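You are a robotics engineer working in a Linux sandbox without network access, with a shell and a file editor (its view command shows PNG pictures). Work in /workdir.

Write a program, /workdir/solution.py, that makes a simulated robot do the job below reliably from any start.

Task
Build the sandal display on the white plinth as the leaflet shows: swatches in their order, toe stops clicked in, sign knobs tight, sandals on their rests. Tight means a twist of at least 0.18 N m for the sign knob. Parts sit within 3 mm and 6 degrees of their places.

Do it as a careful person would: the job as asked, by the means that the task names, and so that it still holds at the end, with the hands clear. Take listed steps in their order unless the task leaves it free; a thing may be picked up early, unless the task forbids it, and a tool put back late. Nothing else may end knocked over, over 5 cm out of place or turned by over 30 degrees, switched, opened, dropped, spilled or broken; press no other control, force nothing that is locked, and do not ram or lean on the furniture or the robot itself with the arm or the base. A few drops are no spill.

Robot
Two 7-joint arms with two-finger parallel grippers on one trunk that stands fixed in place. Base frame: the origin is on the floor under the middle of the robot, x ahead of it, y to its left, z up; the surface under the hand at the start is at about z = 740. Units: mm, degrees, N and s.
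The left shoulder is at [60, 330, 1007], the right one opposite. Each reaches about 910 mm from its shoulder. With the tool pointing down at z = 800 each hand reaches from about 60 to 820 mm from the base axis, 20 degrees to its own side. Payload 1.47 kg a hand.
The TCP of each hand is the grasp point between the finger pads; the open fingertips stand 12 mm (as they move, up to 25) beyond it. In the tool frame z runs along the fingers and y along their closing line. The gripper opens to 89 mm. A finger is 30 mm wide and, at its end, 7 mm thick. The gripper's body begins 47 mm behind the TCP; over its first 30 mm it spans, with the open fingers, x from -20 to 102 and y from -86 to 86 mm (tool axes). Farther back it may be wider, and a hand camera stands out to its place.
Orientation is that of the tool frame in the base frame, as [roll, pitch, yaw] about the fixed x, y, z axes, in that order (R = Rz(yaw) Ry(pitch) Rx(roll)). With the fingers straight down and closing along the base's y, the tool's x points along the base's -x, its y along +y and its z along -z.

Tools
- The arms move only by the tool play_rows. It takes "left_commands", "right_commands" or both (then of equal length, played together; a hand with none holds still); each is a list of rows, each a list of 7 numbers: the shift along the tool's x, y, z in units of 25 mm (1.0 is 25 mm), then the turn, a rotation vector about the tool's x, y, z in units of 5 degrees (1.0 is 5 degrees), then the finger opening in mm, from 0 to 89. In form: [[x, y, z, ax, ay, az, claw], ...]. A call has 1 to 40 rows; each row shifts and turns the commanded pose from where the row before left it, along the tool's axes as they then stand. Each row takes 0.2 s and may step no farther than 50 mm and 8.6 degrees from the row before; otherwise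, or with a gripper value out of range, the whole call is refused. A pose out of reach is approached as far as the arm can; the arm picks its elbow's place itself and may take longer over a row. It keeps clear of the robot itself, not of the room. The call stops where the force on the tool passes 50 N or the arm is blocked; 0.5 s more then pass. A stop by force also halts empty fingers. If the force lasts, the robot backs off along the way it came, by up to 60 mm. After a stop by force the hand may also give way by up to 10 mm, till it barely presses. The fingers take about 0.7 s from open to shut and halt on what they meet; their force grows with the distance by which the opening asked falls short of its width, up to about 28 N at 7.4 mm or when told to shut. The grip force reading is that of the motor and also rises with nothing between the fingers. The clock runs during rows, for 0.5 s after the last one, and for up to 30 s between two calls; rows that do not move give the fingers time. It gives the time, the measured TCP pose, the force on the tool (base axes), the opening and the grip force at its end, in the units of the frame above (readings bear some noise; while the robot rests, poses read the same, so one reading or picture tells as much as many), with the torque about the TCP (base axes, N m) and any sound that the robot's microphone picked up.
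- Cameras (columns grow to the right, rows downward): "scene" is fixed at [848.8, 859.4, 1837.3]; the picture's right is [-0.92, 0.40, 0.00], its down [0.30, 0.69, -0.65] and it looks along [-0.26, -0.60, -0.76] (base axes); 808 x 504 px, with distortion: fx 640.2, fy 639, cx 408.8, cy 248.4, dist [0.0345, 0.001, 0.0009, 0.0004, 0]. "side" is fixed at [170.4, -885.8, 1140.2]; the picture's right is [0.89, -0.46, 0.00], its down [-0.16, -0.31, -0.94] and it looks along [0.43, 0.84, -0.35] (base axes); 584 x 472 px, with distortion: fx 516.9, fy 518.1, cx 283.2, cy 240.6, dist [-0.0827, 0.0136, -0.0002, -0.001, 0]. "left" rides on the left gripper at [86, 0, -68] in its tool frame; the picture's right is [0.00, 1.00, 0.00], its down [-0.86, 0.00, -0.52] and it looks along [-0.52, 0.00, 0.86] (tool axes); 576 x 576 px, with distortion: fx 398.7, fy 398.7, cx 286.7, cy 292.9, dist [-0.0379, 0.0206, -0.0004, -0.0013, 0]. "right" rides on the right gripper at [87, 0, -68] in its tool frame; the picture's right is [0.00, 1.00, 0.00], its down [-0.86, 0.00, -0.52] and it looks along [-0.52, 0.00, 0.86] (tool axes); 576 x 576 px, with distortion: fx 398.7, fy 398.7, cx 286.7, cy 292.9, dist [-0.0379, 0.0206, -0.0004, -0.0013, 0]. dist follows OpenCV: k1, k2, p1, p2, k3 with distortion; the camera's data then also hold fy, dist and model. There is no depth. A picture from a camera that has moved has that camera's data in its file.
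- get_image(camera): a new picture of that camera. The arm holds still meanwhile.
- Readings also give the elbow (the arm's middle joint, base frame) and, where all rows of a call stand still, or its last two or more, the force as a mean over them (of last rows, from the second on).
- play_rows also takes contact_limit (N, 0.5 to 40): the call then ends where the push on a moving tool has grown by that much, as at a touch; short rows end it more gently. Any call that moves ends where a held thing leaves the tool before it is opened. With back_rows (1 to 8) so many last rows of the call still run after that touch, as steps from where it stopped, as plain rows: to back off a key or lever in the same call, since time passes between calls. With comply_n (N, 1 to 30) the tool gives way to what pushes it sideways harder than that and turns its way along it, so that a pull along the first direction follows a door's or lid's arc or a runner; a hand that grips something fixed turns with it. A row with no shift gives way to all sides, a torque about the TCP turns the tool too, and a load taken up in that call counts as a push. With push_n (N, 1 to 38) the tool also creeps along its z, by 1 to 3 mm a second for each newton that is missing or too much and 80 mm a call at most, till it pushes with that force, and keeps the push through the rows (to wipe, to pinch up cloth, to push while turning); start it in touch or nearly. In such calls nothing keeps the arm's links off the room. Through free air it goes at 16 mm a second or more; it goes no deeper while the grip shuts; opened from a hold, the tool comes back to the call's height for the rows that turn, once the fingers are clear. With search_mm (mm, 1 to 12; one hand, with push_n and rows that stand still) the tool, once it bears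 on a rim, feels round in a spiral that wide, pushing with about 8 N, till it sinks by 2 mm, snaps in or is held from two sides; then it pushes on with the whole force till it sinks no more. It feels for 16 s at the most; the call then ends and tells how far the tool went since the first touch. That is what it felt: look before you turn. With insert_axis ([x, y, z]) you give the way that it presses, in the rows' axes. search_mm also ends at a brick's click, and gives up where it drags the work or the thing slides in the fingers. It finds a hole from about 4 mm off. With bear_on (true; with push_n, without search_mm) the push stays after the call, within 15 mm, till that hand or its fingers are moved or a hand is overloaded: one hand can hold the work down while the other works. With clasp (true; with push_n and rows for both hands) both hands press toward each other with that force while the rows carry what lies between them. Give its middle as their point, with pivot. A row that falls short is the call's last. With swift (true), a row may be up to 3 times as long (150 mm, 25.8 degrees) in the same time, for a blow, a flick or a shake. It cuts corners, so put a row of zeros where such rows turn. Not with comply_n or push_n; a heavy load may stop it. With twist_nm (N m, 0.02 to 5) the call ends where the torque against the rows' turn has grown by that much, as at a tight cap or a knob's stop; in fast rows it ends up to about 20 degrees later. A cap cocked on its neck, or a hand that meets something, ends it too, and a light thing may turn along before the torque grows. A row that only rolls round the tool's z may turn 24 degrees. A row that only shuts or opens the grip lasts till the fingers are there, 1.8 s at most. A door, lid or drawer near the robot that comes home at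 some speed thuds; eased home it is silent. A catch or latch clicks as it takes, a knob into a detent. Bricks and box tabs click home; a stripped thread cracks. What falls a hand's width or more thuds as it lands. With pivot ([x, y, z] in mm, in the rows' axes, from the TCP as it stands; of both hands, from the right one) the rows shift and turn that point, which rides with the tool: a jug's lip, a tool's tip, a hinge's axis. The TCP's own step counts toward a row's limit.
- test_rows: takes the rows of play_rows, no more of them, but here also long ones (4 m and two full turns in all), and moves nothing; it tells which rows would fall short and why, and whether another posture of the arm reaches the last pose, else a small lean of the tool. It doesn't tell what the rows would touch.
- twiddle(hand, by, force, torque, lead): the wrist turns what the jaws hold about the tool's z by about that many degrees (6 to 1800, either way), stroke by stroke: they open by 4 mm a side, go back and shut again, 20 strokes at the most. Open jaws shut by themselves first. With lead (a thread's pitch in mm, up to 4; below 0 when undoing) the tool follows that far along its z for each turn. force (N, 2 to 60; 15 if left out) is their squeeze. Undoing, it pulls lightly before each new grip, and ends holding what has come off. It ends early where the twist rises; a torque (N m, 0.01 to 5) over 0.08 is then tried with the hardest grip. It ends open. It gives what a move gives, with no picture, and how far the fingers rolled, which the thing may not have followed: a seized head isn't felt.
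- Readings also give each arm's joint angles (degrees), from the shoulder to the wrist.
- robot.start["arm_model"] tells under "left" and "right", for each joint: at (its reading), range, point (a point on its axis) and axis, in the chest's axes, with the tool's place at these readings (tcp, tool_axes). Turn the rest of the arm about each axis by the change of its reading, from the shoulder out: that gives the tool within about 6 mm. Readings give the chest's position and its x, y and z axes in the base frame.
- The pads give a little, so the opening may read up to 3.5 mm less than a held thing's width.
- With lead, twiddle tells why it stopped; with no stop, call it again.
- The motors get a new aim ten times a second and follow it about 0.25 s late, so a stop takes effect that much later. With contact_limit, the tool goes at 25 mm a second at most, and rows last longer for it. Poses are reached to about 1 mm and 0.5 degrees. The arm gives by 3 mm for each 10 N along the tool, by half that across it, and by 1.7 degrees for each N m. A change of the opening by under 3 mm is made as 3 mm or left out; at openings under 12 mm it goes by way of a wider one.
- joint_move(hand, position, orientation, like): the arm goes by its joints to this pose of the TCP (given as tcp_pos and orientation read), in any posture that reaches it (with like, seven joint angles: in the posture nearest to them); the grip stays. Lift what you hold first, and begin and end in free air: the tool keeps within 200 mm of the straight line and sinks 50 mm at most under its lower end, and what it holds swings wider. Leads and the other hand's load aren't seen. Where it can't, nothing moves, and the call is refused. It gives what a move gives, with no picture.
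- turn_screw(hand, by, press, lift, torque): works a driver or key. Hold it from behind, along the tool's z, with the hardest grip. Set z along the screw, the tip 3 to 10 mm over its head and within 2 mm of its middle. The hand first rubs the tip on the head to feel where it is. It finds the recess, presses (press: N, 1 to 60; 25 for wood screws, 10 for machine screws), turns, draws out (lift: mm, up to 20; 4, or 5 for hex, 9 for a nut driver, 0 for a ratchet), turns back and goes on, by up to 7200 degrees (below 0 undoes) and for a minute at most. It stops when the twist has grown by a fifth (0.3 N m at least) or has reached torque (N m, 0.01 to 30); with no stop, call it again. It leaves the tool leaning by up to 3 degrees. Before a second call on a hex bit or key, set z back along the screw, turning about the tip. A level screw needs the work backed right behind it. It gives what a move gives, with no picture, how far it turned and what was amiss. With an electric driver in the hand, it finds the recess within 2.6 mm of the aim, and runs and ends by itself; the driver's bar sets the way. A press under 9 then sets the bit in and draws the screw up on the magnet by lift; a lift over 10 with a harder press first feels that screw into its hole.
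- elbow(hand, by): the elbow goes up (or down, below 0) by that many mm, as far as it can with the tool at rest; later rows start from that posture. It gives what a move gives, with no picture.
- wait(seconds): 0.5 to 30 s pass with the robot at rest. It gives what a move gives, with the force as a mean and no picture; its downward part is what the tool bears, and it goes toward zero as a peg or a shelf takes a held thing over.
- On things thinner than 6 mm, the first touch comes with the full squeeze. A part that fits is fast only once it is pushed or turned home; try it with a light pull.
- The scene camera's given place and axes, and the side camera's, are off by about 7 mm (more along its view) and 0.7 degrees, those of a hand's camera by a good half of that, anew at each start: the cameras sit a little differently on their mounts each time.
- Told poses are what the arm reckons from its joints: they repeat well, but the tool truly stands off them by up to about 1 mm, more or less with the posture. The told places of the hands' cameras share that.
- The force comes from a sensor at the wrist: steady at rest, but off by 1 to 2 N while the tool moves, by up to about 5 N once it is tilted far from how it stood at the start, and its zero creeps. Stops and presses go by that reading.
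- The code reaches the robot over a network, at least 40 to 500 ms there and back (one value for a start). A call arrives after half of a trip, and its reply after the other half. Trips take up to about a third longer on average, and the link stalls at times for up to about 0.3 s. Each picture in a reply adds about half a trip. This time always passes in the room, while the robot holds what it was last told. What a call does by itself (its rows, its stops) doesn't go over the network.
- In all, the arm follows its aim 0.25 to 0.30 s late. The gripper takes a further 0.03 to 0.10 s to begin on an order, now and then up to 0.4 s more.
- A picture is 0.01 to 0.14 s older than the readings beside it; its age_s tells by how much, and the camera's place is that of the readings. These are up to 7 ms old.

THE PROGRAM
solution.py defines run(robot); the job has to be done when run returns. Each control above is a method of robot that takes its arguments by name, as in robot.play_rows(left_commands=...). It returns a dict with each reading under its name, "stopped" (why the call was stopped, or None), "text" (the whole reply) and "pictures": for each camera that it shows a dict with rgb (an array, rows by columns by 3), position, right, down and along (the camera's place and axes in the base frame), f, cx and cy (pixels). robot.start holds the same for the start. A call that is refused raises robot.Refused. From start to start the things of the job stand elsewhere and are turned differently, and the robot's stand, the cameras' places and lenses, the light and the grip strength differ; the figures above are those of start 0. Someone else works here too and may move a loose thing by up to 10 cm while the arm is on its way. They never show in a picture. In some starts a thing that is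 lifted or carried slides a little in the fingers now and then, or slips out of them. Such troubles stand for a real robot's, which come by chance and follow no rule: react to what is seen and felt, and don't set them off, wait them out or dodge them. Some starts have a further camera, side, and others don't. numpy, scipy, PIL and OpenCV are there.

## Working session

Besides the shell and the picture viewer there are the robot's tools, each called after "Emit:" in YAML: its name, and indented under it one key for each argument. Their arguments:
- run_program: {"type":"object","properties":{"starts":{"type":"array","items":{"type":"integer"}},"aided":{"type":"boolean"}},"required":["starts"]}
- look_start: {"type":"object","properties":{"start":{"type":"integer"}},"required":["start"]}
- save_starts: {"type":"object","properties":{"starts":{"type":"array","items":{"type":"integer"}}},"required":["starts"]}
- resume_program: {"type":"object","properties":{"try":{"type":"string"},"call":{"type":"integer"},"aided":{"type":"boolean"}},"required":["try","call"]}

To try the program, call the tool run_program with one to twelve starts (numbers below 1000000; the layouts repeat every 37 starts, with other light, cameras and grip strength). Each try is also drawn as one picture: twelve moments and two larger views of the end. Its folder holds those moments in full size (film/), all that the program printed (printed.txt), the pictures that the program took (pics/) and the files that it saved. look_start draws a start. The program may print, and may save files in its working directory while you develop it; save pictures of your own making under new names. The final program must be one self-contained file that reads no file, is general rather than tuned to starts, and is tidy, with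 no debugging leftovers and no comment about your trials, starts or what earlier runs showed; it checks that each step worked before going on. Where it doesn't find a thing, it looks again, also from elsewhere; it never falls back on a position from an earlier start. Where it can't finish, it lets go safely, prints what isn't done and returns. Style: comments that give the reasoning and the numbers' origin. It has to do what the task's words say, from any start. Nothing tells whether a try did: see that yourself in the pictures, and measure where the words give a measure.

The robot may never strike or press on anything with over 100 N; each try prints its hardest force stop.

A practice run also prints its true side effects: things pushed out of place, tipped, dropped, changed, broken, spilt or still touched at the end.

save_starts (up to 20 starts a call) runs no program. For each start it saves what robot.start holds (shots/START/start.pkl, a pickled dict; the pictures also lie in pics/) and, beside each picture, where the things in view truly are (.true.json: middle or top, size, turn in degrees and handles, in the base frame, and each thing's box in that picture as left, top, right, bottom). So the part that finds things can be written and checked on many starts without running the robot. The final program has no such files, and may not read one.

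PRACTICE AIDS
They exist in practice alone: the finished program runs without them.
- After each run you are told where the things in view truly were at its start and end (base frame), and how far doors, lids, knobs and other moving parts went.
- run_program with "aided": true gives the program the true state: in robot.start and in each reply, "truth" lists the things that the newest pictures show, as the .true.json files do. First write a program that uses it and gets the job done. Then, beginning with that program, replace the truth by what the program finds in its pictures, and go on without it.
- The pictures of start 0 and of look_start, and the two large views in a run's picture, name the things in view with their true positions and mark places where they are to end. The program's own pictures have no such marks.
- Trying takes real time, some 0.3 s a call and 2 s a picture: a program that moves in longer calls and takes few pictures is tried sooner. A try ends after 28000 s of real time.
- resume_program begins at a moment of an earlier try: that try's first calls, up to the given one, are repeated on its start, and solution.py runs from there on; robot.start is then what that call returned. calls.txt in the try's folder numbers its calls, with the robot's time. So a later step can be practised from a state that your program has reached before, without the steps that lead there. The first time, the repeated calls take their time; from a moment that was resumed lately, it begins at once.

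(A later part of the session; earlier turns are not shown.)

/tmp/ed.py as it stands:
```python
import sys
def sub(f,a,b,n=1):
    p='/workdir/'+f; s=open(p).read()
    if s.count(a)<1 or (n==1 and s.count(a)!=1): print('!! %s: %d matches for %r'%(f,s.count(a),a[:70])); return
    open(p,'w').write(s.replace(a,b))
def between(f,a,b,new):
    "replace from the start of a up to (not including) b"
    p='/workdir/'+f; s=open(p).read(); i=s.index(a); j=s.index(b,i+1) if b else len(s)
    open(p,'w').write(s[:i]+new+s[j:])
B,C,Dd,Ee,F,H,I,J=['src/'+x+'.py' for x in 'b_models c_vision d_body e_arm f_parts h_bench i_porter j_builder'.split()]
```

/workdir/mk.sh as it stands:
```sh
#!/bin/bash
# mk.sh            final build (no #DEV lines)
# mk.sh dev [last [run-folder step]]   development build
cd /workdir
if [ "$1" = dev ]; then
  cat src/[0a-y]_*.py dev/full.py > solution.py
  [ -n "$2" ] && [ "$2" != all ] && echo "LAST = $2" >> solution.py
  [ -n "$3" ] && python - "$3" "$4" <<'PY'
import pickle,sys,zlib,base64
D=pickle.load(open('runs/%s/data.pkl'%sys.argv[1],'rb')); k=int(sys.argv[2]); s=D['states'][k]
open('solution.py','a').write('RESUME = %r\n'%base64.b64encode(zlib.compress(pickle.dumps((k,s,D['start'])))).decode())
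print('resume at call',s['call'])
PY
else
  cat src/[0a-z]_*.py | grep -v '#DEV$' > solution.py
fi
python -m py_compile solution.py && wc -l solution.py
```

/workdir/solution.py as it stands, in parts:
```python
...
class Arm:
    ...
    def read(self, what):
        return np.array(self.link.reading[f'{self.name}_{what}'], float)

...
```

```bash
cd /workdir; grep -E "ticket lean|TOPPLE" runs/043*/log.txt | sed -E 's/.*ticket lean ([-0-9.]+) .*tilt [0-9]+\/([0-9]+).*/\1(\2)/; s/.*TOPPLE (.*)/|T\1/' | tr '\n' ' '; echo; grep -n "def set_ticket" -A75 src/j_builder.py; grep -n "def straddle" -A25 src/i_porter.py
```

```text
2.3(1) 2.47(1) -4.78(5) 2.57(2) -4.63(5) 2.8(2) |T3.5 6.53(7) 6.52(7) 6.56(7) -0.13(0) |T-3.5 -4.14(5) 2.74(2) 2.62(2) -4.21(5) -4.71(5) -5.3(6) 3.0(2) |T-2.2 -3.97(4) 0.67(0) |T2.2 5.16(5) 5.34(5) -1.58(1) |T3.5 6.54(7) 6.53(7) 6.53(7) -0.18(0) |T-3.5 -3.22(3) 3.54(3) -3.27(3) 2.86(2) -3.37(3) |T2.2 5.36(5) 5.69(5) -0.68(0) |T-2.2 -2.15(2) 5.28(5) -0.54(0) |Tcreep 6.53(7) 6.51(7) 6.55(7) 
76:    def set_ticket(self, last=False):
77-        """The ticket keeps its print toward the robot, as it has in its stand.
78-
79-        The slot's play lets it lean by 7 degrees, and a lesser lean slowly creeps that far; upright, it stands by
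80-        itself. Later jolts may tip it again, so it is seen to once more at the end, and only then must it stay."""
81-        base, aside = self.holder, 0.0
82-        # The holder sits level in its recess, though pictures tell its tilt only to about 2 degrees.
83-        level = turned(base.pose, spin(swing(base.pose[:3, 2], Z)), base.middle())
84-        base.pose = max(level @ base.alike(), key=lambda T: T[:3, 0] @ self.kit[:3, 0])
85-        for attempt in range(14 if last else 7):
86-            self.bring(self.ticket, Place(IN_SLOT[None], SLOT_DEPTH, base, lean=9))
87-            lean = self.ticket_lean()
88-            if lean is None:
89-                self.ticket.sure = False
90-            elif abs(lean) < (2 if attempt < 4 else 4):        # upright, or at least well within the 6 allowed
91-                return
92-            else:
93-                # The side that it falls to again shows a steady error of the arm's, which this sums up.
94-                aside = np.clip(aside - 0.5 * np.sign(lean) * bool(attempt), -2, 2)
95-                self.steady_ticket(base.pose @ shifted(IN_SLOT, X * aside))
96-        if last:
97-            raise Trouble('the ticket does not stay upright')
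98-
99-    def steady_ticket(self, upright):
100-        """Close the pads round the ticket's top 7 mm, with 0.5 mm of play a side, till it has settled on its foot.
101-
102-        After a squeeze, the opening pads would flick it over."""
103-        arm = self.straddle(self.ticket, upright, 9)
104-        if arm:
105-            arm.play([[0.0] * 6 + [3.0]] * 10 + arm.still(3))
106-            self.withdraw(arm)
107-
108-    def ticket_lean(self):
109-        """How many degrees the ticket leans away from the robot, by a look along its slot; None if it isn't there."""
110-        card, base = self.ticket, self.holder
111-
112-        def edge_on(sight, tools):
113-            return 40 * np.abs(sight @ base.pose[:3, 0]) + 0.1 * angle(sight, -Z)
114-
115-        view = self.look(self.use(self.nearer(card.middle())), *framing(card.shape, card.pose), edge_on, [card, base])
116-        self.confirm(base, view, base.play)
117-        upright, things = base.pose @ IN_SLOT, self.things([card])
118-        pivot = apply(upright, Z * SLOT_DEPTH / 2)
119-        starts = [turned(upright, spin(upright[:3, 1] * lean), pivot) for lean in (0, 3.5, -3.5, 7, -7)]
120-        T, share, _ = best_fit(card.shape, starts, [view], things, (0.4, 1.5, 0.2, 0.2, 1.5, 0.5), (5, 3, 2, 2))
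121-        lean = np.degrees(apply(inverse(upright) @ T, Z * 42)[0] / (42 - SLOT_DEPTH / 2))
122-        log('ticket lean', lean, share, truth_error(card, T))  #DEV
123-        show(card, T, view, self, 'lean %.1f' % lean)  #DEV
124-        return lean if share > 0.2 else None   # seen edge on, few of its edges show
125-
126-    def set_post(self, side):
127-        self.bring(self.posts[side], self.on_plinth(self.posts[side], 0, side * POST_Y, 0, 22.5))
128-
129-    def rest_place(self, side):
130-        return self.on_plinth(self.rests[side], 0, side * POST_Y, POST_HEIGHT[side], 18, settles=SAG)
131-
132-    def set_rest(self, side):
133-        self.rests[side].play = (1.5, 1.5, 0.3, 1, 0.7, 5)
134-        self.bring(self.rests[side], self.rest_place(side))
135-
136-    def set_stop(self, side):
137-        part, base, snaps = self.stops[side], self.rests[side], self.link.snaps
138-        # Of the pin's 7.8 mm, 4.5 are put in; that keeps it up, and it drops the rest of its way by itself.
139-        loose = Place(pose(TOE_HOLE + Z * 3.3) @ part.alike(), 4.5, base, wobbly=True, yields=True, lean=15,
140-                      settles=pose(Z * (STOP_PROUD - 3.3)))
141-        for _ in range(3):
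142-            self.bring(part, loose)
143-            if self.link.snaps == snaps:
144-                self.click(part, base, self.rest_place(side).goals()[0])
145-            if self.link.snaps > snaps:
146-                self.square(base, self.rest_place(side))
147-                part.pose = base.pose @ pose(TOE_HOLE)
148-                return
149-            part.sure = False
150-        raise Trouble(f'the {part.name} does not click in')
151-
490:    def straddle(self, part, T, up=0.0):
491-        """Bring open fingers to both sides of a part, as if it were at that pose. Returns their arm, or None."""
492-        seen, part.pose = part.pose, T
493-        errand = self.plan(part, Place(T[None]))
494-        if not errand:
495-            part.pose = seen
496-            return None
497-        arm, tool = errand.arm, shifted(part.pose @ errand.grip.tool, Z * up)
498-        arm.follow(errand.way, errand.opening)
499-        arm.straight_to(tool, mm=6, contact_limit=6)
500-        arm.settle(tool)
501-        return arm
502-
503-    def toe_height(self, arm, base):
504-        """A rest's toe gives way to 2 N, so only a picture tells that a pin has missed its hole."""
505-        view = self.snap(arm)
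506-        view.others = np.vstack([view.others, moved(arm.part.shape.boxes, view.tool @ arm.held)])
507-        nodding = (0.2, 0.5, 1, 0.5, 3, 1)
508-        T, share, _ = fit(base.shape, base.pose, [view], self.things([base]), nodding, (16, 10, 5, 3, 2, 2))
509-        log('  toe', round(share, 2), apply(T, TOE_HOLE) - apply(base.pose, TOE_HOLE))  #DEV
510-        show(base, T, view, self, 'toe %.2f' % share)  #DEV
511-        if share < base.proof:
512-            raise Trouble(f'the {base.name} is not where it was')
513-        return apply(T, TOE_HOLE)[2]
514-
515-    def let_go(self, arm, opening):
```

```bash
cd /workdir; cat > /tmp/e1.py <<'EOF'
exec(open('/tmp/ed.py').read())
sub(J, """The slot's play lets it lean by 7 degrees, and a lesser lean slowly creeps that far; upright, it stands by
        itself. Later jolts may tip it again, so it is seen to once more at the end, and only then must it stay.""",
"""The slot's play lets it lean by 7 degrees; upright, it stands by itself. Later jolts may tip it again, so it
        is seen to once more at the end, and only then must it stay.""")
EOF
python /tmp/e1.py; ./mk.sh; python dev/unused.py; wc solution.py; grep -c DEV solution.py; awk 'length>120' solution.py | wc -l; python -c "import solution"; cp solution.py /tmp/final_v2.py
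```

```text
3041 solution.py
unused arg prefer tools
unused arg facing tools
unused arg side_on tools
unused arg edge_on tools
  3041  20160 162351 solution.py
0
0
```

Emit:
run_program:
  starts: [345,346,347,348,349,350,351,352,353,354]

```text
start 345: the program ran to its end; ended at 1617 s after 913 calls; force stops 0; side effects: none; picture: runs/044_start345/film.png
truly, at the start (base frame, mm): yellow leather swatch middle [568.0, -431.0, 761.0], turned 11.0 degrees; black leather swatch middle [621.0, -264.0, 761.0], turned 0.0 degrees; green leather swatch middle [560.0, -259.0, 761.0], turned 73.0 degrees; red leather swatch middle [648.0, -322.0, 756.0], turned -174.0 degrees; blue leather swatch middle [632.0, -422.0, 761.0], turned -156.0 degrees; ticket holder middle [302.0, -410.0, 762.0], turned -90.0 degrees; display ticket middle [303.0, 402.0, 773.0], turned -90.0 degrees; short post middle [465.0, 405.0, 787.0], turned 90.0 degrees; shoe rest middle [414.0, 320.0, 781.0], turned -180.0 degrees; sign pole middle [520.0, 405.0, 853.0], turned 90.0 degrees; chalk two-strap sandal middle [381.0, 211.0, 774.0], turned 171.0 degrees; long post middle [465.0, -415.0, 802.0], turned 90.0 degrees; shoe rest middle [414.0, -330.0, 781.0], turned -180.0 degrees; sign pole middle [520.0, -415.0, 853.0], turned 90.0 degrees; chalk two-strap sandal middle [415.0, -225.0, 774.0], turned -180.0 degrees; display sign middle [603.0, 300.0, 777.0], turned -90.0 degrees
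truly, at the end (base frame, mm): yellow leather swatch middle [321.0, 118.0, 769.0], turned -2.0 degrees; black leather swatch middle [366.0, 118.0, 769.0], turned 4.0 degrees; green leather swatch middle [413.0, 119.0, 769.0], turned 76.0 degrees; red leather swatch middle [458.0, 119.0, 769.0], turned -174.0 degrees; blue leather swatch middle [504.0, 118.0, 769.0], turned -150.0 degrees; ticket holder middle [313.0, -118.0, 770.0], turned -90.0 degrees; display ticket middle [313.0, -118.0, 793.0], turned -90.0 degrees; short post middle [444.0, 45.0, 802.0], turned 90.0 degrees; shoe rest middle [422.0, 45.0, 839.0], turned -180.0 degrees; sign pole middle [584.0, 113.0, 867.0], turned 88.0 degrees; chalk two-strap sandal middle [438.0, 43.0, 872.0], turned 180.0 degrees; long post middle [444.0, -55.0, 817.0], turned 90.0 degrees; shoe rest middle [421.0, -54.0, 869.0], turned -180.0 degrees; sign pole middle [584.0, -122.0, 867.0], turned 89.0 degrees; chalk two-strap sandal middle [437.0, -53.0, 902.0], turned -179.0 degrees; display sign middle [584.0, -5.0, 928.0], turned -89.0 degrees
Setback: the right arm did not get there: stopped in row 7 (right hand): the held thing left the tool; the commanded pose is now the measured one.
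The left sign knob is tight, at 0.25 N m after 6.1 turns.
The right sign knob is tight, at 0.26 N m after 6.1 turns.
The sandal display is built.

start 346: the program ran to its end; ended at 2006 s after 1267 calls; force stops 0; side effects: none; picture: runs/044_start346/film.png
truly, at the start (base frame, mm): yellow leather swatch middle [706.0, -378.0, 753.0], turned 178.0 degrees; black leather swatch middle [761.0, -240.0, 761.0], turned -173.0 degrees; green leather swatch middle [797.0, -184.0, 756.0], turned 173.0 degrees; red leather swatch middle [819.0, -346.0, 753.0], turned -92.0 degrees; blue leather swatch middle [718.0, -95.0, 761.0], turned 114.0 degrees; ticket holder middle [443.0, -296.0, 762.0], turned 29.0 degrees; display ticket middle [453.0, 502.0, 773.0], turned -90.0 degrees; short post middle [615.0, 505.0, 787.0], turned 90.0 degrees; shoe rest middle [564.0, 420.0, 781.0], turned -180.0 degrees; sign pole middle [670.0, 505.0, 853.0], turned 90.0 degrees; chalk two-strap sandal middle [565.0, 316.0, 774.0], turned -180.0 degrees; long post middle [615.0, -315.0, 802.0], turned 90.0 degrees; shoe rest middle [564.0, -230.0, 781.0], turned -180.0 degrees; sign pole middle [670.0, -315.0, 853.0], turned 90.0 degrees; chalk two-strap sandal middle [565.0, -125.0, 774.0], turned -180.0 degrees; display sign middle [753.0, 400.0, 777.0], turned -90.0 degrees
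truly, at the end (base frame, mm): yellow leather swatch middle [470.0, 218.0, 769.0], turned -159.0 degrees; black leather swatch middle [516.0, 218.0, 769.0], turned -165.0 degrees; green leather swatch middle [563.0, 219.0, 769.0], turned -99.0 degrees; red leather swatch middle [608.0, 218.0, 769.0], turned -132.0 degrees; blue leather swatch middle [654.0, 218.0, 769.0], turned 117.0 degrees; ticket holder middle [464.0, -18.0, 770.0], turned 90.0 degrees; display ticket middle [463.0, -17.0, 793.0], turned -90.0 degrees; short post middle [594.0, 145.0, 802.0], turned 90.0 degrees; shoe rest middle [572.0, 145.0, 839.0], turned 180.0 degrees; sign pole middle [734.0, 213.0, 867.0], turned 87.0 degrees; chalk two-strap sandal middle [588.0, 145.0, 872.0], turned 179.0 degrees; long post middle [594.0, 45.0, 817.0], turned 90.0 degrees; shoe rest middle [571.0, 46.0, 869.0], turned -180.0 degrees; sign pole middle [734.0, -22.0, 867.0], turned 88.0 degrees; chalk two-strap sandal middle [586.0, 48.0, 902.0], turned -179.0 degrees; display sign middle [735.0, 96.0, 928.0], turned 90.0 degrees
The left sign knob is tight, at 0.24 N m after 6.1 turns.
The right sign knob is tight, at 0.25 N m after 6.1 turns.
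The sandal display is built.

start 347: the program ran to its end; ended at 1912 s after 1047 calls; force stops 0; side effects: none; picture: runs/044_start347/film.png
truly, at the start (base frame, mm): yellow leather swatch middle [703.0, -95.0, 761.0], turned 90.0 degrees; black leather swatch middle [415.0, -81.0, 761.0], turned -93.0 degrees; green leather swatch middle [717.0, -218.0, 761.0], turned -8.0 degrees; red leather swatch middle [746.0, -358.0, 752.0], turned -46.0 degrees; blue leather swatch middle [467.0, -327.0, 761.0], turned 124.0 degrees; ticket holder middle [390.0, -330.0, 762.0], turned 17.0 degrees; display ticket middle [403.0, 502.0, 773.0], turned -90.0 degrees; short post middle [565.0, 505.0, 787.0], turned 90.0 degrees; shoe rest middle [514.0, 420.0, 781.0], turned -180.0 degrees; sign pole middle [620.0, 505.0, 853.0], turned 90.0 degrees; chalk two-strap sandal middle [515.0, 315.0, 774.0], turned -180.0 degrees; long post middle [565.0, -315.0, 802.0], turned 90.0 degrees; shoe rest middle [514.0, -230.0, 781.0], turned -180.0 degrees; sign pole middle [620.0, -315.0, 853.0], turned 90.0 degrees; chalk two-strap sandal middle [513.0, -150.0, 774.0], turned 1.0 degrees; display sign middle [703.0, 400.0, 777.0], turned -90.0 degrees
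truly, at the end (base frame, mm): yellow leather swatch middle [421.0, 217.0, 769.0], turned 91.0 degrees; black leather swatch middle [466.0, 219.0, 769.0], turned -90.0 degrees; green leather swatch middle [511.0, 217.0, 769.0], turned -7.0 degrees; red leather swatch middle [558.0, 218.0, 769.0], turned -70.0 degrees; blue leather swatch middle [603.0, 219.0, 769.0], turned 157.0 degrees; ticket holder middle [413.0, -19.0, 770.0], turned 90.0 degrees; display ticket middle [413.0, -19.0, 793.0], turned -90.0 degrees; short post middle [544.0, 145.0, 802.0], turned 90.0 degrees; shoe rest middle [522.0, 145.0, 839.0], turned -180.0 degrees; sign pole middle [684.0, 213.0, 867.0], turned 88.0 degrees; chalk two-strap sandal middle [538.0, 143.0, 872.0], turned 179.0 degrees; long post middle [544.0, 45.0, 817.0], turned 90.0 degrees; shoe rest middle [521.0, 45.0, 869.0], turned -180.0 degrees; sign pole middle [684.0, -23.0, 867.0], turned 88.0 degrees; chalk two-strap sandal middle [535.0, 48.0, 901.0], turned -180.0 degrees; display sign middle [684.0, 94.0, 928.0], turned -90.0 degrees
The left sign knob is tight, at 0.24 N m after 6.1 turns.
The right sign knob is tight, at 0.25 N m after 6.1 turns.
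The sandal display is built.

start 348: the program ran to its end; ended at 1743 s after 1074 calls; force stops 0; side effects: none; picture: runs/044_start348/film.png
truly, at the start (base frame, mm): yellow leather swatch middle [731.0, -221.0, 761.0], turned 4.0 degrees; black leather swatch middle [589.0, -509.0, 756.0], turned -43.0 degrees; green leather swatch middle [710.0, -400.0, 761.0], turned -156.0 degrees; red leather swatch middle [704.0, -288.0, 761.0], turned -4.0 degrees; blue leather swatch middle [657.0, -295.0, 761.0], turned -91.0 degrees; ticket holder middle [411.0, -448.0, 762.0], turned 110.0 degrees; display ticket middle [403.0, 352.0, 773.0], turned -90.0 degrees; short post middle [565.0, 355.0, 787.0], turned 90.0 degrees; shoe rest middle [514.0, 270.0, 781.0], turned -180.0 degrees; sign pole middle [620.0, 355.0, 853.0], turned 90.0 degrees; chalk two-strap sandal middle [515.0, 166.0, 774.0], turned -180.0 degrees; long post middle [565.0, -465.0, 802.0], turned 90.0 degrees; shoe rest middle [514.0, -380.0, 781.0], turned -180.0 degrees; sign pole middle [620.0, -465.0, 853.0], turned 90.0 degrees; chalk two-strap sandal middle [515.0, -275.0, 774.0], turned -180.0 degrees; display sign middle [703.0, 250.0, 777.0], turned -90.0 degrees
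truly, at the end (base frame, mm): yellow leather swatch middle [420.0, 67.0, 769.0], turned 11.0 degrees; black leather swatch middle [466.0, 67.0, 769.0], turned 1.0 degrees; green leather swatch middle [512.0, 67.0, 769.0], turned -148.0 degrees; red leather swatch middle [558.0, 67.0, 769.0], turned -7.0 degrees; blue leather swatch middle [604.0, 67.0, 769.0], turned -98.0 degrees; ticket holder middle [413.0, -169.0, 770.0], turned 90.0 degrees; display ticket middle [413.0, -169.0, 793.0], turned -90.0 degrees; short post middle [544.0, -5.0, 802.0], turned 90.0 degrees; shoe rest middle [522.0, -5.0, 839.0], turned 180.0 degrees; sign pole middle [684.0, 63.0, 867.0], turned 88.0 degrees; chalk two-strap sandal middle [539.0, -5.0, 872.0], turned -180.0 degrees; long post middle [544.0, -105.0, 817.0], turned 90.0 degrees; shoe rest middle [521.0, -105.0, 869.0], turned 180.0 degrees; sign pole middle [684.0, -174.0, 867.0], turned 88.0 degrees; chalk two-strap sandal middle [538.0, -106.0, 902.0], turned 180.0 degrees; display sign middle [684.0, -55.0, 928.0], turned -90.0 degrees
The left sign knob is tight, at 0.26 N m after 6.1 turns.
The right sign knob is tight, at 0.25 N m after 6.4 turns.
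The sandal display is built.

start 349: the program ran to its end; ended at 2211 s after 1254 calls; force stops 0; side effects: none; picture: runs/044_start349/film.png
truly, at the start (base frame, mm): yellow leather swatch middle [781.0, -90.0, 761.0], turned -79.0 degrees; black leather swatch middle [799.0, -272.0, 752.0], turned -73.0 degrees; green leather swatch middle [753.0, -201.0, 761.0], turned 90.0 degrees; red leather swatch middle [816.0, -333.0, 753.0], turned -93.0 degrees; blue leather swatch middle [738.0, -286.0, 761.0], turned -83.0 degrees; ticket holder middle [437.0, -414.0, 752.0], turned 177.0 degrees; display ticket middle [453.0, 452.0, 773.0], turned -90.0 degrees; short post middle [615.0, 455.0, 787.0], turned 90.0 degrees; shoe rest middle [564.0, 370.0, 781.0], turned -180.0 degrees; sign pole middle [670.0, 455.0, 853.0], turned 90.0 degrees; chalk two-strap sandal middle [565.0, 266.0, 774.0], turned -180.0 degrees; long post middle [615.0, -365.0, 802.0], turned 90.0 degrees; shoe rest middle [564.0, -280.0, 781.0], turned -180.0 degrees; sign pole middle [670.0, -365.0, 853.0], turned 90.0 degrees; chalk two-strap sandal middle [594.0, -165.0, 774.0], turned -180.0 degrees; display sign middle [753.0, 350.0, 777.0], turned -90.0 degrees
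truly, at the end (base frame, mm): yellow leather swatch middle [470.0, 168.0, 769.0], turned -71.0 degrees; black leather swatch middle [516.0, 167.0, 769.0], turned -67.0 degrees; green leather swatch middle [561.0, 168.0, 769.0], turned 90.0 degrees; red leather swatch middle [608.0, 168.0, 769.0], turned -121.0 degrees; blue leather swatch middle [654.0, 167.0, 769.0], turned -63.0 degrees; ticket holder middle [463.0, -69.0, 770.0], turned -90.0 degrees; display ticket middle [463.0, -70.0, 793.0], turned -90.0 degrees; short post middle [594.0, 96.0, 802.0], turned 90.0 degrees; shoe rest middle [572.0, 95.0, 839.0], turned -180.0 degrees; sign pole middle [734.0, 163.0, 867.0], turned 88.0 degrees; chalk two-strap sandal middle [587.0, 96.0, 872.0], turned 180.0 degrees; long post middle [593.0, -4.0, 817.0], turned 90.0 degrees; shoe rest middle [571.0, -5.0, 869.0], turned -180.0 degrees; sign pole middle [734.0, -73.0, 867.0], turned 88.0 degrees; chalk two-strap sandal middle [587.0, -5.0, 902.0], turned -179.0 degrees; display sign middle [735.0, 45.0, 928.0], turned -90.0 degrees
The left sign knob is tight, at 0.24 N m after 6.2 turns.
The right sign knob is tight, at 0.25 N m after 6.3 turns.
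The sandal display is built.

start 350: the program ran to its end; ended at 1920 s after 1236 calls; force stops 0; side effects: none; picture: runs/044_start350/film.png
truly, at the start (base frame, mm): yellow leather swatch middle [753.0, -245.0, 761.0], turned 90.0 degrees; black leather swatch middle [523.0, -484.0, 761.0], turned 39.0 degrees; green leather swatch middle [726.0, -315.0, 761.0], turned -45.0 degrees; red leather swatch middle [792.0, -508.0, 752.0], turned -26.0 degrees; blue leather swatch middle [877.0, -358.0, 752.0], turned 138.0 degrees; ticket holder middle [445.0, -506.0, 759.0], turned -123.0 degrees; display ticket middle [453.0, 352.0, 773.0], turned -90.0 degrees; short post middle [615.0, 355.0, 787.0], turned 90.0 degrees; shoe rest middle [564.0, 270.0, 781.0], turned -180.0 degrees; sign pole middle [670.0, 355.0, 853.0], turned 90.0 degrees; chalk two-strap sandal middle [565.0, 166.0, 774.0], turned -180.0 degrees; long post middle [615.0, -465.0, 802.0], turned 90.0 degrees; shoe rest middle [564.0, -380.0, 781.0], turned -180.0 degrees; sign pole middle [670.0, -465.0, 853.0], turned 90.0 degrees; chalk two-strap sandal middle [565.0, -275.0, 774.0], turned -180.0 degrees; display sign middle [753.0, 250.0, 777.0], turned -90.0 degrees
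truly, at the end (base frame, mm): yellow leather swatch middle [470.0, 68.0, 769.0], turned 93.0 degrees; black leather swatch middle [517.0, 67.0, 769.0], turned 41.0 degrees; green leather swatch middle [562.0, 67.0, 769.0], turned -45.0 degrees; red leather swatch middle [608.0, 68.0, 769.0], turned -22.0 degrees; blue leather swatch middle [654.0, 67.0, 769.0], turned -168.0 degrees; ticket holder middle [463.0, -169.0, 770.0], turned -90.0 degrees; display ticket middle [463.0, -169.0, 793.0], turned -90.0 degrees; short post middle [594.0, -5.0, 802.0], turned 90.0 degrees; shoe rest middle [572.0, -5.0, 839.0], turned 180.0 degrees; sign pole middle [734.0, 63.0, 867.0], turned 88.0 degrees; chalk two-strap sandal middle [588.0, -6.0, 872.0], turned 179.0 degrees; long post middle [594.0, -105.0, 817.0], turned 90.0 degrees; shoe rest middle [571.0, -105.0, 869.0], turned 180.0 degrees; sign pole middle [734.0, -174.0, 867.0], turned 88.0 degrees; chalk two-strap sandal middle [588.0, -106.0, 902.0], turned -180.0 degrees; display sign middle [734.0, -55.0, 928.0], turned -90.0 degrees
The left sign knob is tight, at 0.27 N m after 6.2 turns.
The right sign knob is tight, at 0.25 N m after 6.3 turns.
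The sandal display is built.

start 351: the program ran to its end; ended at 1940 s after 1040 calls; force stops 0; side effects: none; picture: runs/044_start351/film.png
truly, at the start (base frame, mm): yellow leather swatch middle [526.0, -475.0, 753.0], turned -176.0 degrees; black leather swatch middle [696.0, -324.0, 761.0], turned -134.0 degrees; green leather swatch middle [676.0, -253.0, 761.0], turned 102.0 degrees; red leather swatch middle [677.0, -390.0, 761.0], turned -105.0 degrees; blue leather swatch middle [749.0, -248.0, 752.0], turned 0.0 degrees; ticket holder middle [373.0, -459.0, 753.0], turned -29.0 degrees; display ticket middle [403.0, 402.0, 773.0], turned -90.0 degrees; short post middle [565.0, 405.0, 787.0], turned 90.0 degrees; shoe rest middle [514.0, 320.0, 781.0], turned -180.0 degrees; sign pole middle [620.0, 405.0, 853.0], turned 90.0 degrees; chalk two-strap sandal middle [515.0, 216.0, 774.0], turned -180.0 degrees; long post middle [565.0, -415.0, 802.0], turned 90.0 degrees; shoe rest middle [514.0, -330.0, 781.0], turned -180.0 degrees; sign pole middle [620.0, -415.0, 853.0], turned 90.0 degrees; chalk two-strap sandal middle [488.0, -235.0, 774.0], turned 3.0 degrees; display sign middle [752.0, 353.0, 776.0], turned 129.0 degrees
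truly, at the end (base frame, mm): yellow leather swatch middle [421.0, 117.0, 769.0], turned 78.0 degrees; black leather swatch middle [467.0, 118.0, 769.0], turned -142.0 degrees; green leather swatch middle [512.0, 118.0, 769.0], turned 108.0 degrees; red leather swatch middle [559.0, 118.0, 769.0], turned -103.0 degrees; blue leather swatch middle [604.0, 118.0, 769.0], turned 5.0 degrees; ticket holder middle [413.0, -119.0, 770.0], turned -90.0 degrees; display ticket middle [413.0, -119.0, 793.0], turned -90.0 degrees; short post middle [544.0, 45.0, 802.0], turned 90.0 degrees; shoe rest middle [522.0, 45.0, 839.0], turned -180.0 degrees; sign pole middle [684.0, 113.0, 867.0], turned 88.0 degrees; chalk two-strap sandal middle [538.0, 44.0, 872.0], turned 179.0 degrees; long post middle [544.0, -55.0, 817.0], turned 90.0 degrees; shoe rest middle [521.0, -55.0, 869.0], turned 180.0 degrees; sign pole middle [684.0, -123.0, 867.0], turned 87.0 degrees; chalk two-strap sandal middle [535.0, -56.0, 901.0], turned -179.0 degrees; display sign middle [684.0, -5.0, 928.0], turned 90.0 degrees
The left sign knob is tight, at 0.26 N m after 6.1 turns.
The right sign knob is tight, at 0.26 N m after 6.1 turns.
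The sandal display is built.

start 352: the program ran to its end; ended at 1823 s after 1122 calls; force stops 0; side effects: none; picture: runs/044_start352/film.png
truly, at the start (base frame, mm): yellow leather swatch middle [753.0, -295.0, 761.0], turned 90.0 degrees; black leather swatch middle [709.0, -558.0, 752.0], turned 0.0 degrees; green leather swatch middle [708.0, -322.0, 761.0], turned 4.0 degrees; red leather swatch middle [783.0, -532.0, 761.0], turned -121.0 degrees; blue leather swatch middle [753.0, -407.0, 761.0], turned 90.0 degrees; ticket holder middle [490.0, -500.0, 762.0], turned 113.0 degrees; display ticket middle [453.0, 302.0, 773.0], turned -90.0 degrees; short post middle [615.0, 305.0, 787.0], turned 90.0 degrees; shoe rest middle [564.0, 220.0, 781.0], turned -180.0 degrees; sign pole middle [670.0, 305.0, 853.0], turned 90.0 degrees; chalk two-strap sandal middle [565.0, 116.0, 774.0], turned -180.0 degrees; long post middle [615.0, -515.0, 802.0], turned 90.0 degrees; shoe rest middle [564.0, -430.0, 781.0], turned -180.0 degrees; sign pole middle [670.0, -515.0, 853.0], turned 90.0 degrees; chalk two-strap sandal middle [565.0, -325.0, 774.0], turned -180.0 degrees; display sign middle [753.0, 200.0, 777.0], turned -90.0 degrees
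truly, at the end (base frame, mm): yellow leather swatch middle [470.0, 17.0, 769.0], turned 95.0 degrees; black leather swatch middle [517.0, 19.0, 769.0], turned 47.0 degrees; green leather swatch middle [562.0, 18.0, 769.0], turned -1.0 degrees; red leather swatch middle [608.0, 17.0, 769.0], turned -114.0 degrees; blue leather swatch middle [655.0, 19.0, 769.0], turned 97.0 degrees; ticket holder middle [464.0, -219.0, 770.0], turned 90.0 degrees; display ticket middle [464.0, -219.0, 793.0], turned -90.0 degrees; short post middle [594.0, -55.0, 802.0], turned 90.0 degrees; shoe rest middle [572.0, -54.0, 839.0], turned 180.0 degrees; sign pole middle [734.0, 13.0, 867.0], turned 88.0 degrees; chalk two-strap sandal middle [589.0, -55.0, 872.0], turned 180.0 degrees; long post middle [594.0, -155.0, 817.0], turned 90.0 degrees; shoe rest middle [571.0, -155.0, 869.0], turned -180.0 degrees; sign pole middle [734.0, -223.0, 867.0], turned 88.0 degrees; chalk two-strap sandal middle [586.0, -153.0, 902.0], turned -179.0 degrees; display sign middle [734.0, -105.0, 928.0], turned -90.0 degrees
The left sign knob is tight, at 0.27 N m after 6.7 turns.
The right sign knob is tight, at 0.27 N m after 6.1 turns.
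The sandal display is built.

start 353: the program did not end by itself; ended at 395 s after 237 calls; force stops 0; side effects: none; picture: runs/044_start353/film.png
truly, at the start (base frame, mm): yellow leather swatch middle [730.0, -68.0, 761.0], turned -163.0 degrees; black leather swatch middle [703.0, -413.0, 761.0], turned 90.0 degrees; green leather swatch middle [676.0, -301.0, 761.0], turned 157.0 degrees; red leather swatch middle [681.0, -493.0, 761.0], turned 149.0 degrees; blue leather swatch middle [739.0, -507.0, 756.0], turned -158.0 degrees; ticket holder middle [399.0, -526.0, 752.0], turned -170.0 degrees; display ticket middle [403.0, 352.0, 773.0], turned -90.0 degrees; short post middle [565.0, 355.0, 787.0], turned 90.0 degrees; shoe rest middle [514.0, 270.0, 781.0], turned -180.0 degrees; sign pole middle [620.0, 355.0, 853.0], turned 90.0 degrees; chalk two-strap sandal middle [532.0, 169.0, 774.0], turned 172.0 degrees; long post middle [565.0, -465.0, 802.0], turned 90.0 degrees; shoe rest middle [514.0, -380.0, 781.0], turned -180.0 degrees; sign pole middle [620.0, -465.0, 853.0], turned 90.0 degrees; chalk two-strap sandal middle [515.0, -275.0, 774.0], turned -180.0 degrees; display sign middle [703.0, 250.0, 777.0], turned -90.0 degrees
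truly, at the end (base frame, mm): yellow leather swatch middle [420.0, 68.0, 769.0], turned -162.0 degrees; black leather swatch middle [467.0, 68.0, 769.0], turned 86.0 degrees; green leather swatch middle [512.0, 68.0, 769.0], turned 156.0 degrees; red leather swatch middle [557.0, 68.0, 769.0], turned 151.0 degrees; blue leather swatch middle [603.0, 68.0, 769.0], turned -140.0 degrees; ticket holder middle [399.0, -526.0, 752.0], turned -170.0 degrees; display ticket middle [403.0, 352.0, 773.0], turned -90.0 degrees; short post middle [565.0, 355.0, 787.0], turned 90.0 degrees; shoe rest middle [514.0, 270.0, 781.0], turned -180.0 degrees; sign pole middle [620.0, 355.0, 853.0], turned 90.0 degrees; chalk two-strap sandal middle [532.0, 169.0, 774.0], turned 172.0 degrees; long post middle [565.0, -465.0, 802.0], turned 90.0 degrees; shoe rest middle [514.0, -380.0, 781.0], turned -180.0 degrees; sign pole middle [620.0, -465.0, 853.0], turned 90.0 degrees; chalk two-strap sandal middle [515.0, -275.0, 774.0], turned -180.0 degrees; display sign middle [703.0, 250.0, 777.0], turned -90.0 degrees

start 354: the program ran to its end; ended at 1492 s after 920 calls; force stops 0; side effects: none; picture: runs/044_start354/film.png
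truly, at the start (base frame, mm): yellow leather swatch middle [678.0, 18.0, 761.0], turned 166.0 degrees; black leather swatch middle [417.0, -422.0, 753.0], turned -179.0 degrees; green leather swatch middle [616.0, -202.0, 761.0], turned -81.0 degrees; red leather swatch middle [699.0, -293.0, 752.0], turned 158.0 degrees; blue leather swatch middle [670.0, -137.0, 761.0], turned -153.0 degrees; ticket holder middle [352.0, -360.0, 762.0], turned -90.0 degrees; display ticket middle [353.0, 452.0, 773.0], turned -90.0 degrees; short post middle [515.0, 455.0, 787.0], turned 90.0 degrees; shoe rest middle [464.0, 370.0, 781.0], turned -180.0 degrees; sign pole middle [570.0, 455.0, 853.0], turned 90.0 degrees; chalk two-strap sandal middle [465.0, 265.0, 774.0], turned -180.0 degrees; long post middle [515.0, -365.0, 802.0], turned 90.0 degrees; shoe rest middle [464.0, -280.0, 781.0], turned -180.0 degrees; sign pole middle [570.0, -365.0, 853.0], turned 90.0 degrees; chalk two-strap sandal middle [465.0, -175.0, 774.0], turned -180.0 degrees; display sign middle [653.0, 350.0, 777.0], turned -90.0 degrees
truly, at the end (base frame, mm): yellow leather swatch middle [371.0, 168.0, 769.0], turned 162.0 degrees; black leather swatch middle [416.0, 167.0, 769.0], turned -172.0 degrees; green leather swatch middle [463.0, 168.0, 769.0], turned -84.0 degrees; red leather swatch middle [509.0, 169.0, 769.0], turned 157.0 degrees; blue leather swatch middle [555.0, 167.0, 769.0], turned -133.0 degrees; ticket holder middle [363.0, -69.0, 770.0], turned -91.0 degrees; display ticket middle [363.0, -69.0, 793.0], turned -91.0 degrees; short post middle [494.0, 95.0, 802.0], turned 90.0 degrees; shoe rest middle [472.0, 95.0, 839.0], turned 180.0 degrees; sign pole middle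 [634.0, 163.0, 867.0], turned 88.0 degrees; chalk two-strap sandal middle [489.0, 94.0, 872.0], turned 180.0 degrees; long post middle [494.0, -5.0, 817.0], turned 90.0 degrees; shoe rest middle [471.0, -5.0, 869.0], turned -180.0 degrees; sign pole middle [634.0, -73.0, 867.0], turned 88.0 degrees; chalk two-strap sandal middle [488.0, -4.0, 902.0], turned -179.0 degrees; display sign middle [635.0, 45.0, 928.0], turned -90.0 degrees
The left sign knob is tight, at 0.30 N m after 6.2 turns.
The right sign knob is tight, at 0.26 N m after 6.2 turns.
The sandal display is built.
```

```bash
cd /workdir; ls runs/044_start353 runs/044_start353/pics | head -30; cat runs/044_start353/printed.txt; tail -15 runs/044_start353/calls.txt | cut -c1-250
```

```text
runs/044_start353:
calls.txt
film
film.png
pics
printed.txt
solution.py

runs/044_start353/pics:
000_left.json
000_left.png
000_right.json
000_right.png
000_scene.json
000_scene.png
000_side.json
000_side.png
007_left.json
007_left.png
011_left.json
011_left.png
014_left.json
014_left.png
018_left.json
018_left.png
021_left.json
021_left.png
031_left.json
031_left.png
035_left.json
223 374.4 s play_rows
224 376.3 s play_rows
225 377.6 s play_rows
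226 379.0 s play_rows
227 379.2 s get_image
228 379.5 s test_rows
229 383.8 s play_rows
230 383.9 s get_image
231 384.2 s test_rows
232 387.5 s play_rows
233 388.8 s elbow
234 388.9 s get_image
235 392.1 s test_rows
236 395.1 s play_rows
237 395.3 s get_image
```

View /workdir/runs/044_start353/film.png

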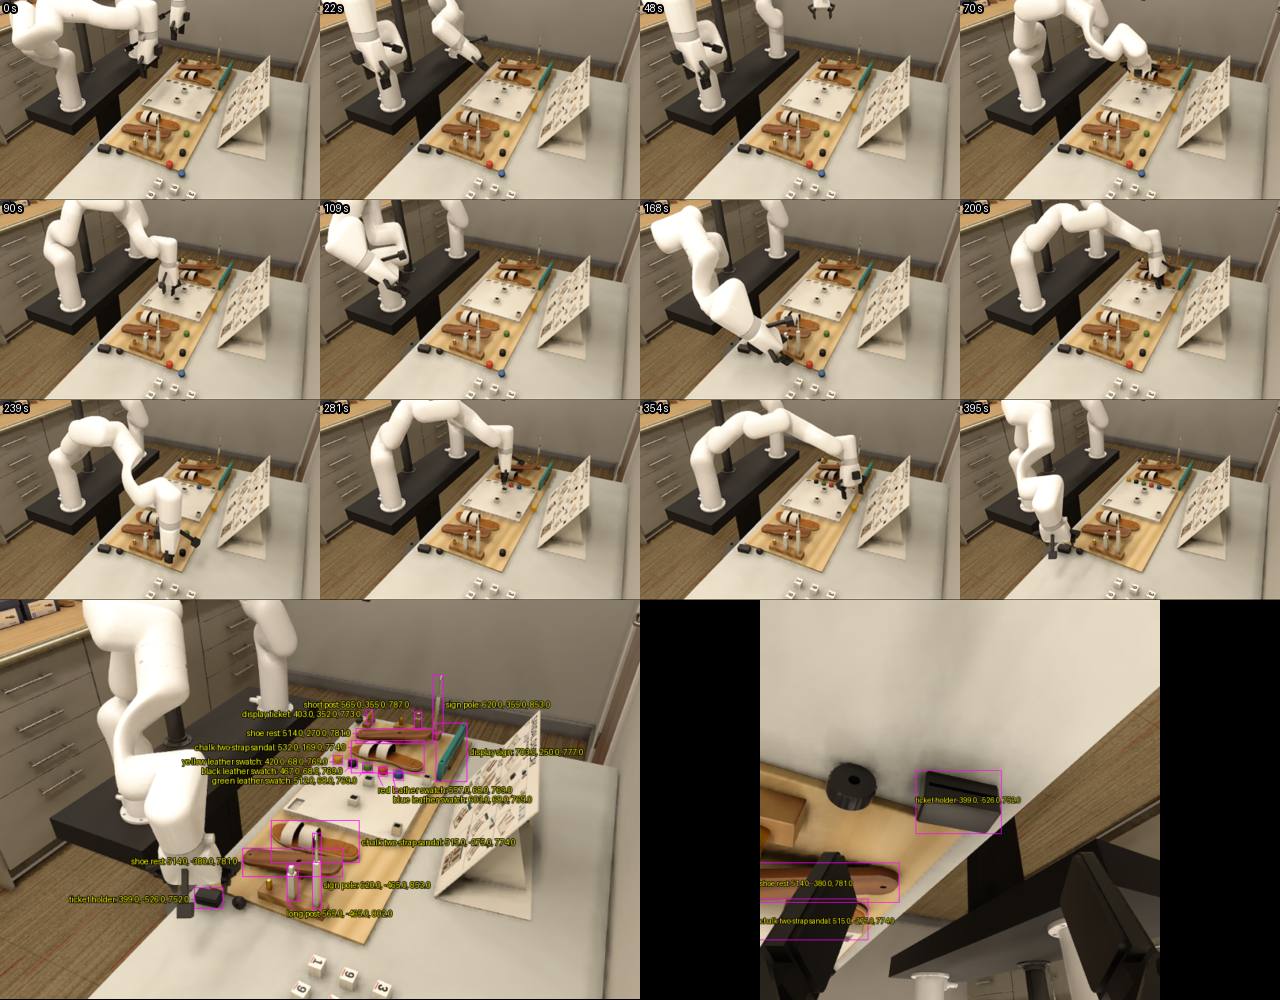

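```bash
cd /workdir; ls -la --time-style=full-iso runs/044_start353 runs/044_start354 runs/044_start346| head -40; ls -la --time-style=full-iso runs/044_start353/pics | tail -8; free -g; nproc; cat /sys/fs/cgroup/memory.max /sys/fs/cgroup/memory.events /sys/fs/cgroup/memory.peak 2>/dev/null; dmesg 2>/dev/null | tail -5
```

```text
runs/044_start346:
total 1900
drwxr-xr-x   4 agent agent    4096 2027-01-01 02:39:33.852040641 +0000 .
drwxr-xr-x 139 agent agent    4096 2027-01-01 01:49:40.931931253 +0000 ..
-rw-r--r--   1 agent agent   28538 1970-01-01 00:00:00.000000000 +0000 calls.txt
drwxr-xr-x   2 agent agent    4096 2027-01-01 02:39:33.340040623 +0000 film
-rw-r--r--   1 agent agent 1721261 1970-01-01 00:00:00.000000000 +0000 film.png
drwxr-xr-x   2 agent agent   12288 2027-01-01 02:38:45.653044848 +0000 pics
-rw-r--r--   1 agent agent     146 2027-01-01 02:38:45.732038883 +0000 printed.txt
-rw-r--r--   1 agent agent  162351 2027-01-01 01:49:10.026047349 +0000 solution.py

runs/044_start353:
total 1632
drwxr-xr-x   4 agent agent    4096 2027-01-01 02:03:46.455962156 +0000 .
drwxr-xr-x 139 agent agent    4096 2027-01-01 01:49:40.931931253 +0000 ..
-rw-r--r--   1 agent agent    5007 1970-01-01 00:00:00.000000000 +0000 calls.txt
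drwxr-xr-x   2 agent agent    4096 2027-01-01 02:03:44.999962103 +0000 film
-rw-r--r--   1 agent agent 1481207 1970-01-01 00:00:00.000000000 +0000 film.png
drwxr-xr-x   2 agent agent    4096 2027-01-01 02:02:46.872203571 +0000 pics
-rw-r--r--   1 agent agent       0 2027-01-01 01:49:09.234911216 +0000 printed.txt
-rw-r--r--   1 agent agent  162351 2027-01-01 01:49:08.719209037 +0000 solution.py

runs/044_start354:
total 1628
drwxr-xr-x   4 agent agent    4096 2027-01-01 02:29:40.132018941 +0000 .
drwxr-xr-x 139 agent agent    4096 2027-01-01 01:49:40.931931253 +0000 ..
-rw-r--r--   1 agent agent   20275 1970-01-01 00:00:00.000000000 +0000 calls.txt
drwxr-xr-x   2 agent agent    4096 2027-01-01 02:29:39.796018929 +0000 film
-rw-r--r--   1 agent agent 1450733 1970-01-01 00:00:00.000000000 +0000 film.png
drwxr-xr-x   2 agent agent   12288 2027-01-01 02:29:07.020362097 +0000 pics
-rw-r--r--   1 agent agent     146 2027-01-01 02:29:07.132017735 +0000 printed.txt
-rw-r--r--   1 agent agent  162351 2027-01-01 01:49:26.598019502 +0000 solution.py
-rw-r--r-- 1 agent agent    272 1970-01-01 00:00:00.000000000 +0000 261_right.json
-rw-r--r-- 1 agent agent 392252 1970-01-01 00:00:00.000000000 +0000 261_right.png
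-rw-r--r-- 1 agent agent    278 1970-01-01 00:00:00.000000000 +0000 264_right.json
-rw-r--r-- 1 agent agent 399390 1970-01-01 00:00:00.000000000 +0000 264_right.png
-rw-r--r-- 1 agent agent    279 1970-01-01 00:00:00.000000000 +0000 268_right.json
-rw-r--r-- 1 agent agent 373540 1970-01-01 00:00:00.000000000 +0000 268_right.png
-rw-r--r-- 1 agent agent    278 1970-01-01 00:00:00.000000000 +0000 272_right.json
-rw-r--r-- 1 agent agent 383931 1970-01-01 00:00:00.000000000 +0000 272_right.png
               total        used        free      shared  buff/cache   available
Mem:               3           0           3           0           0           3
Swap:              0           0           0
2
```

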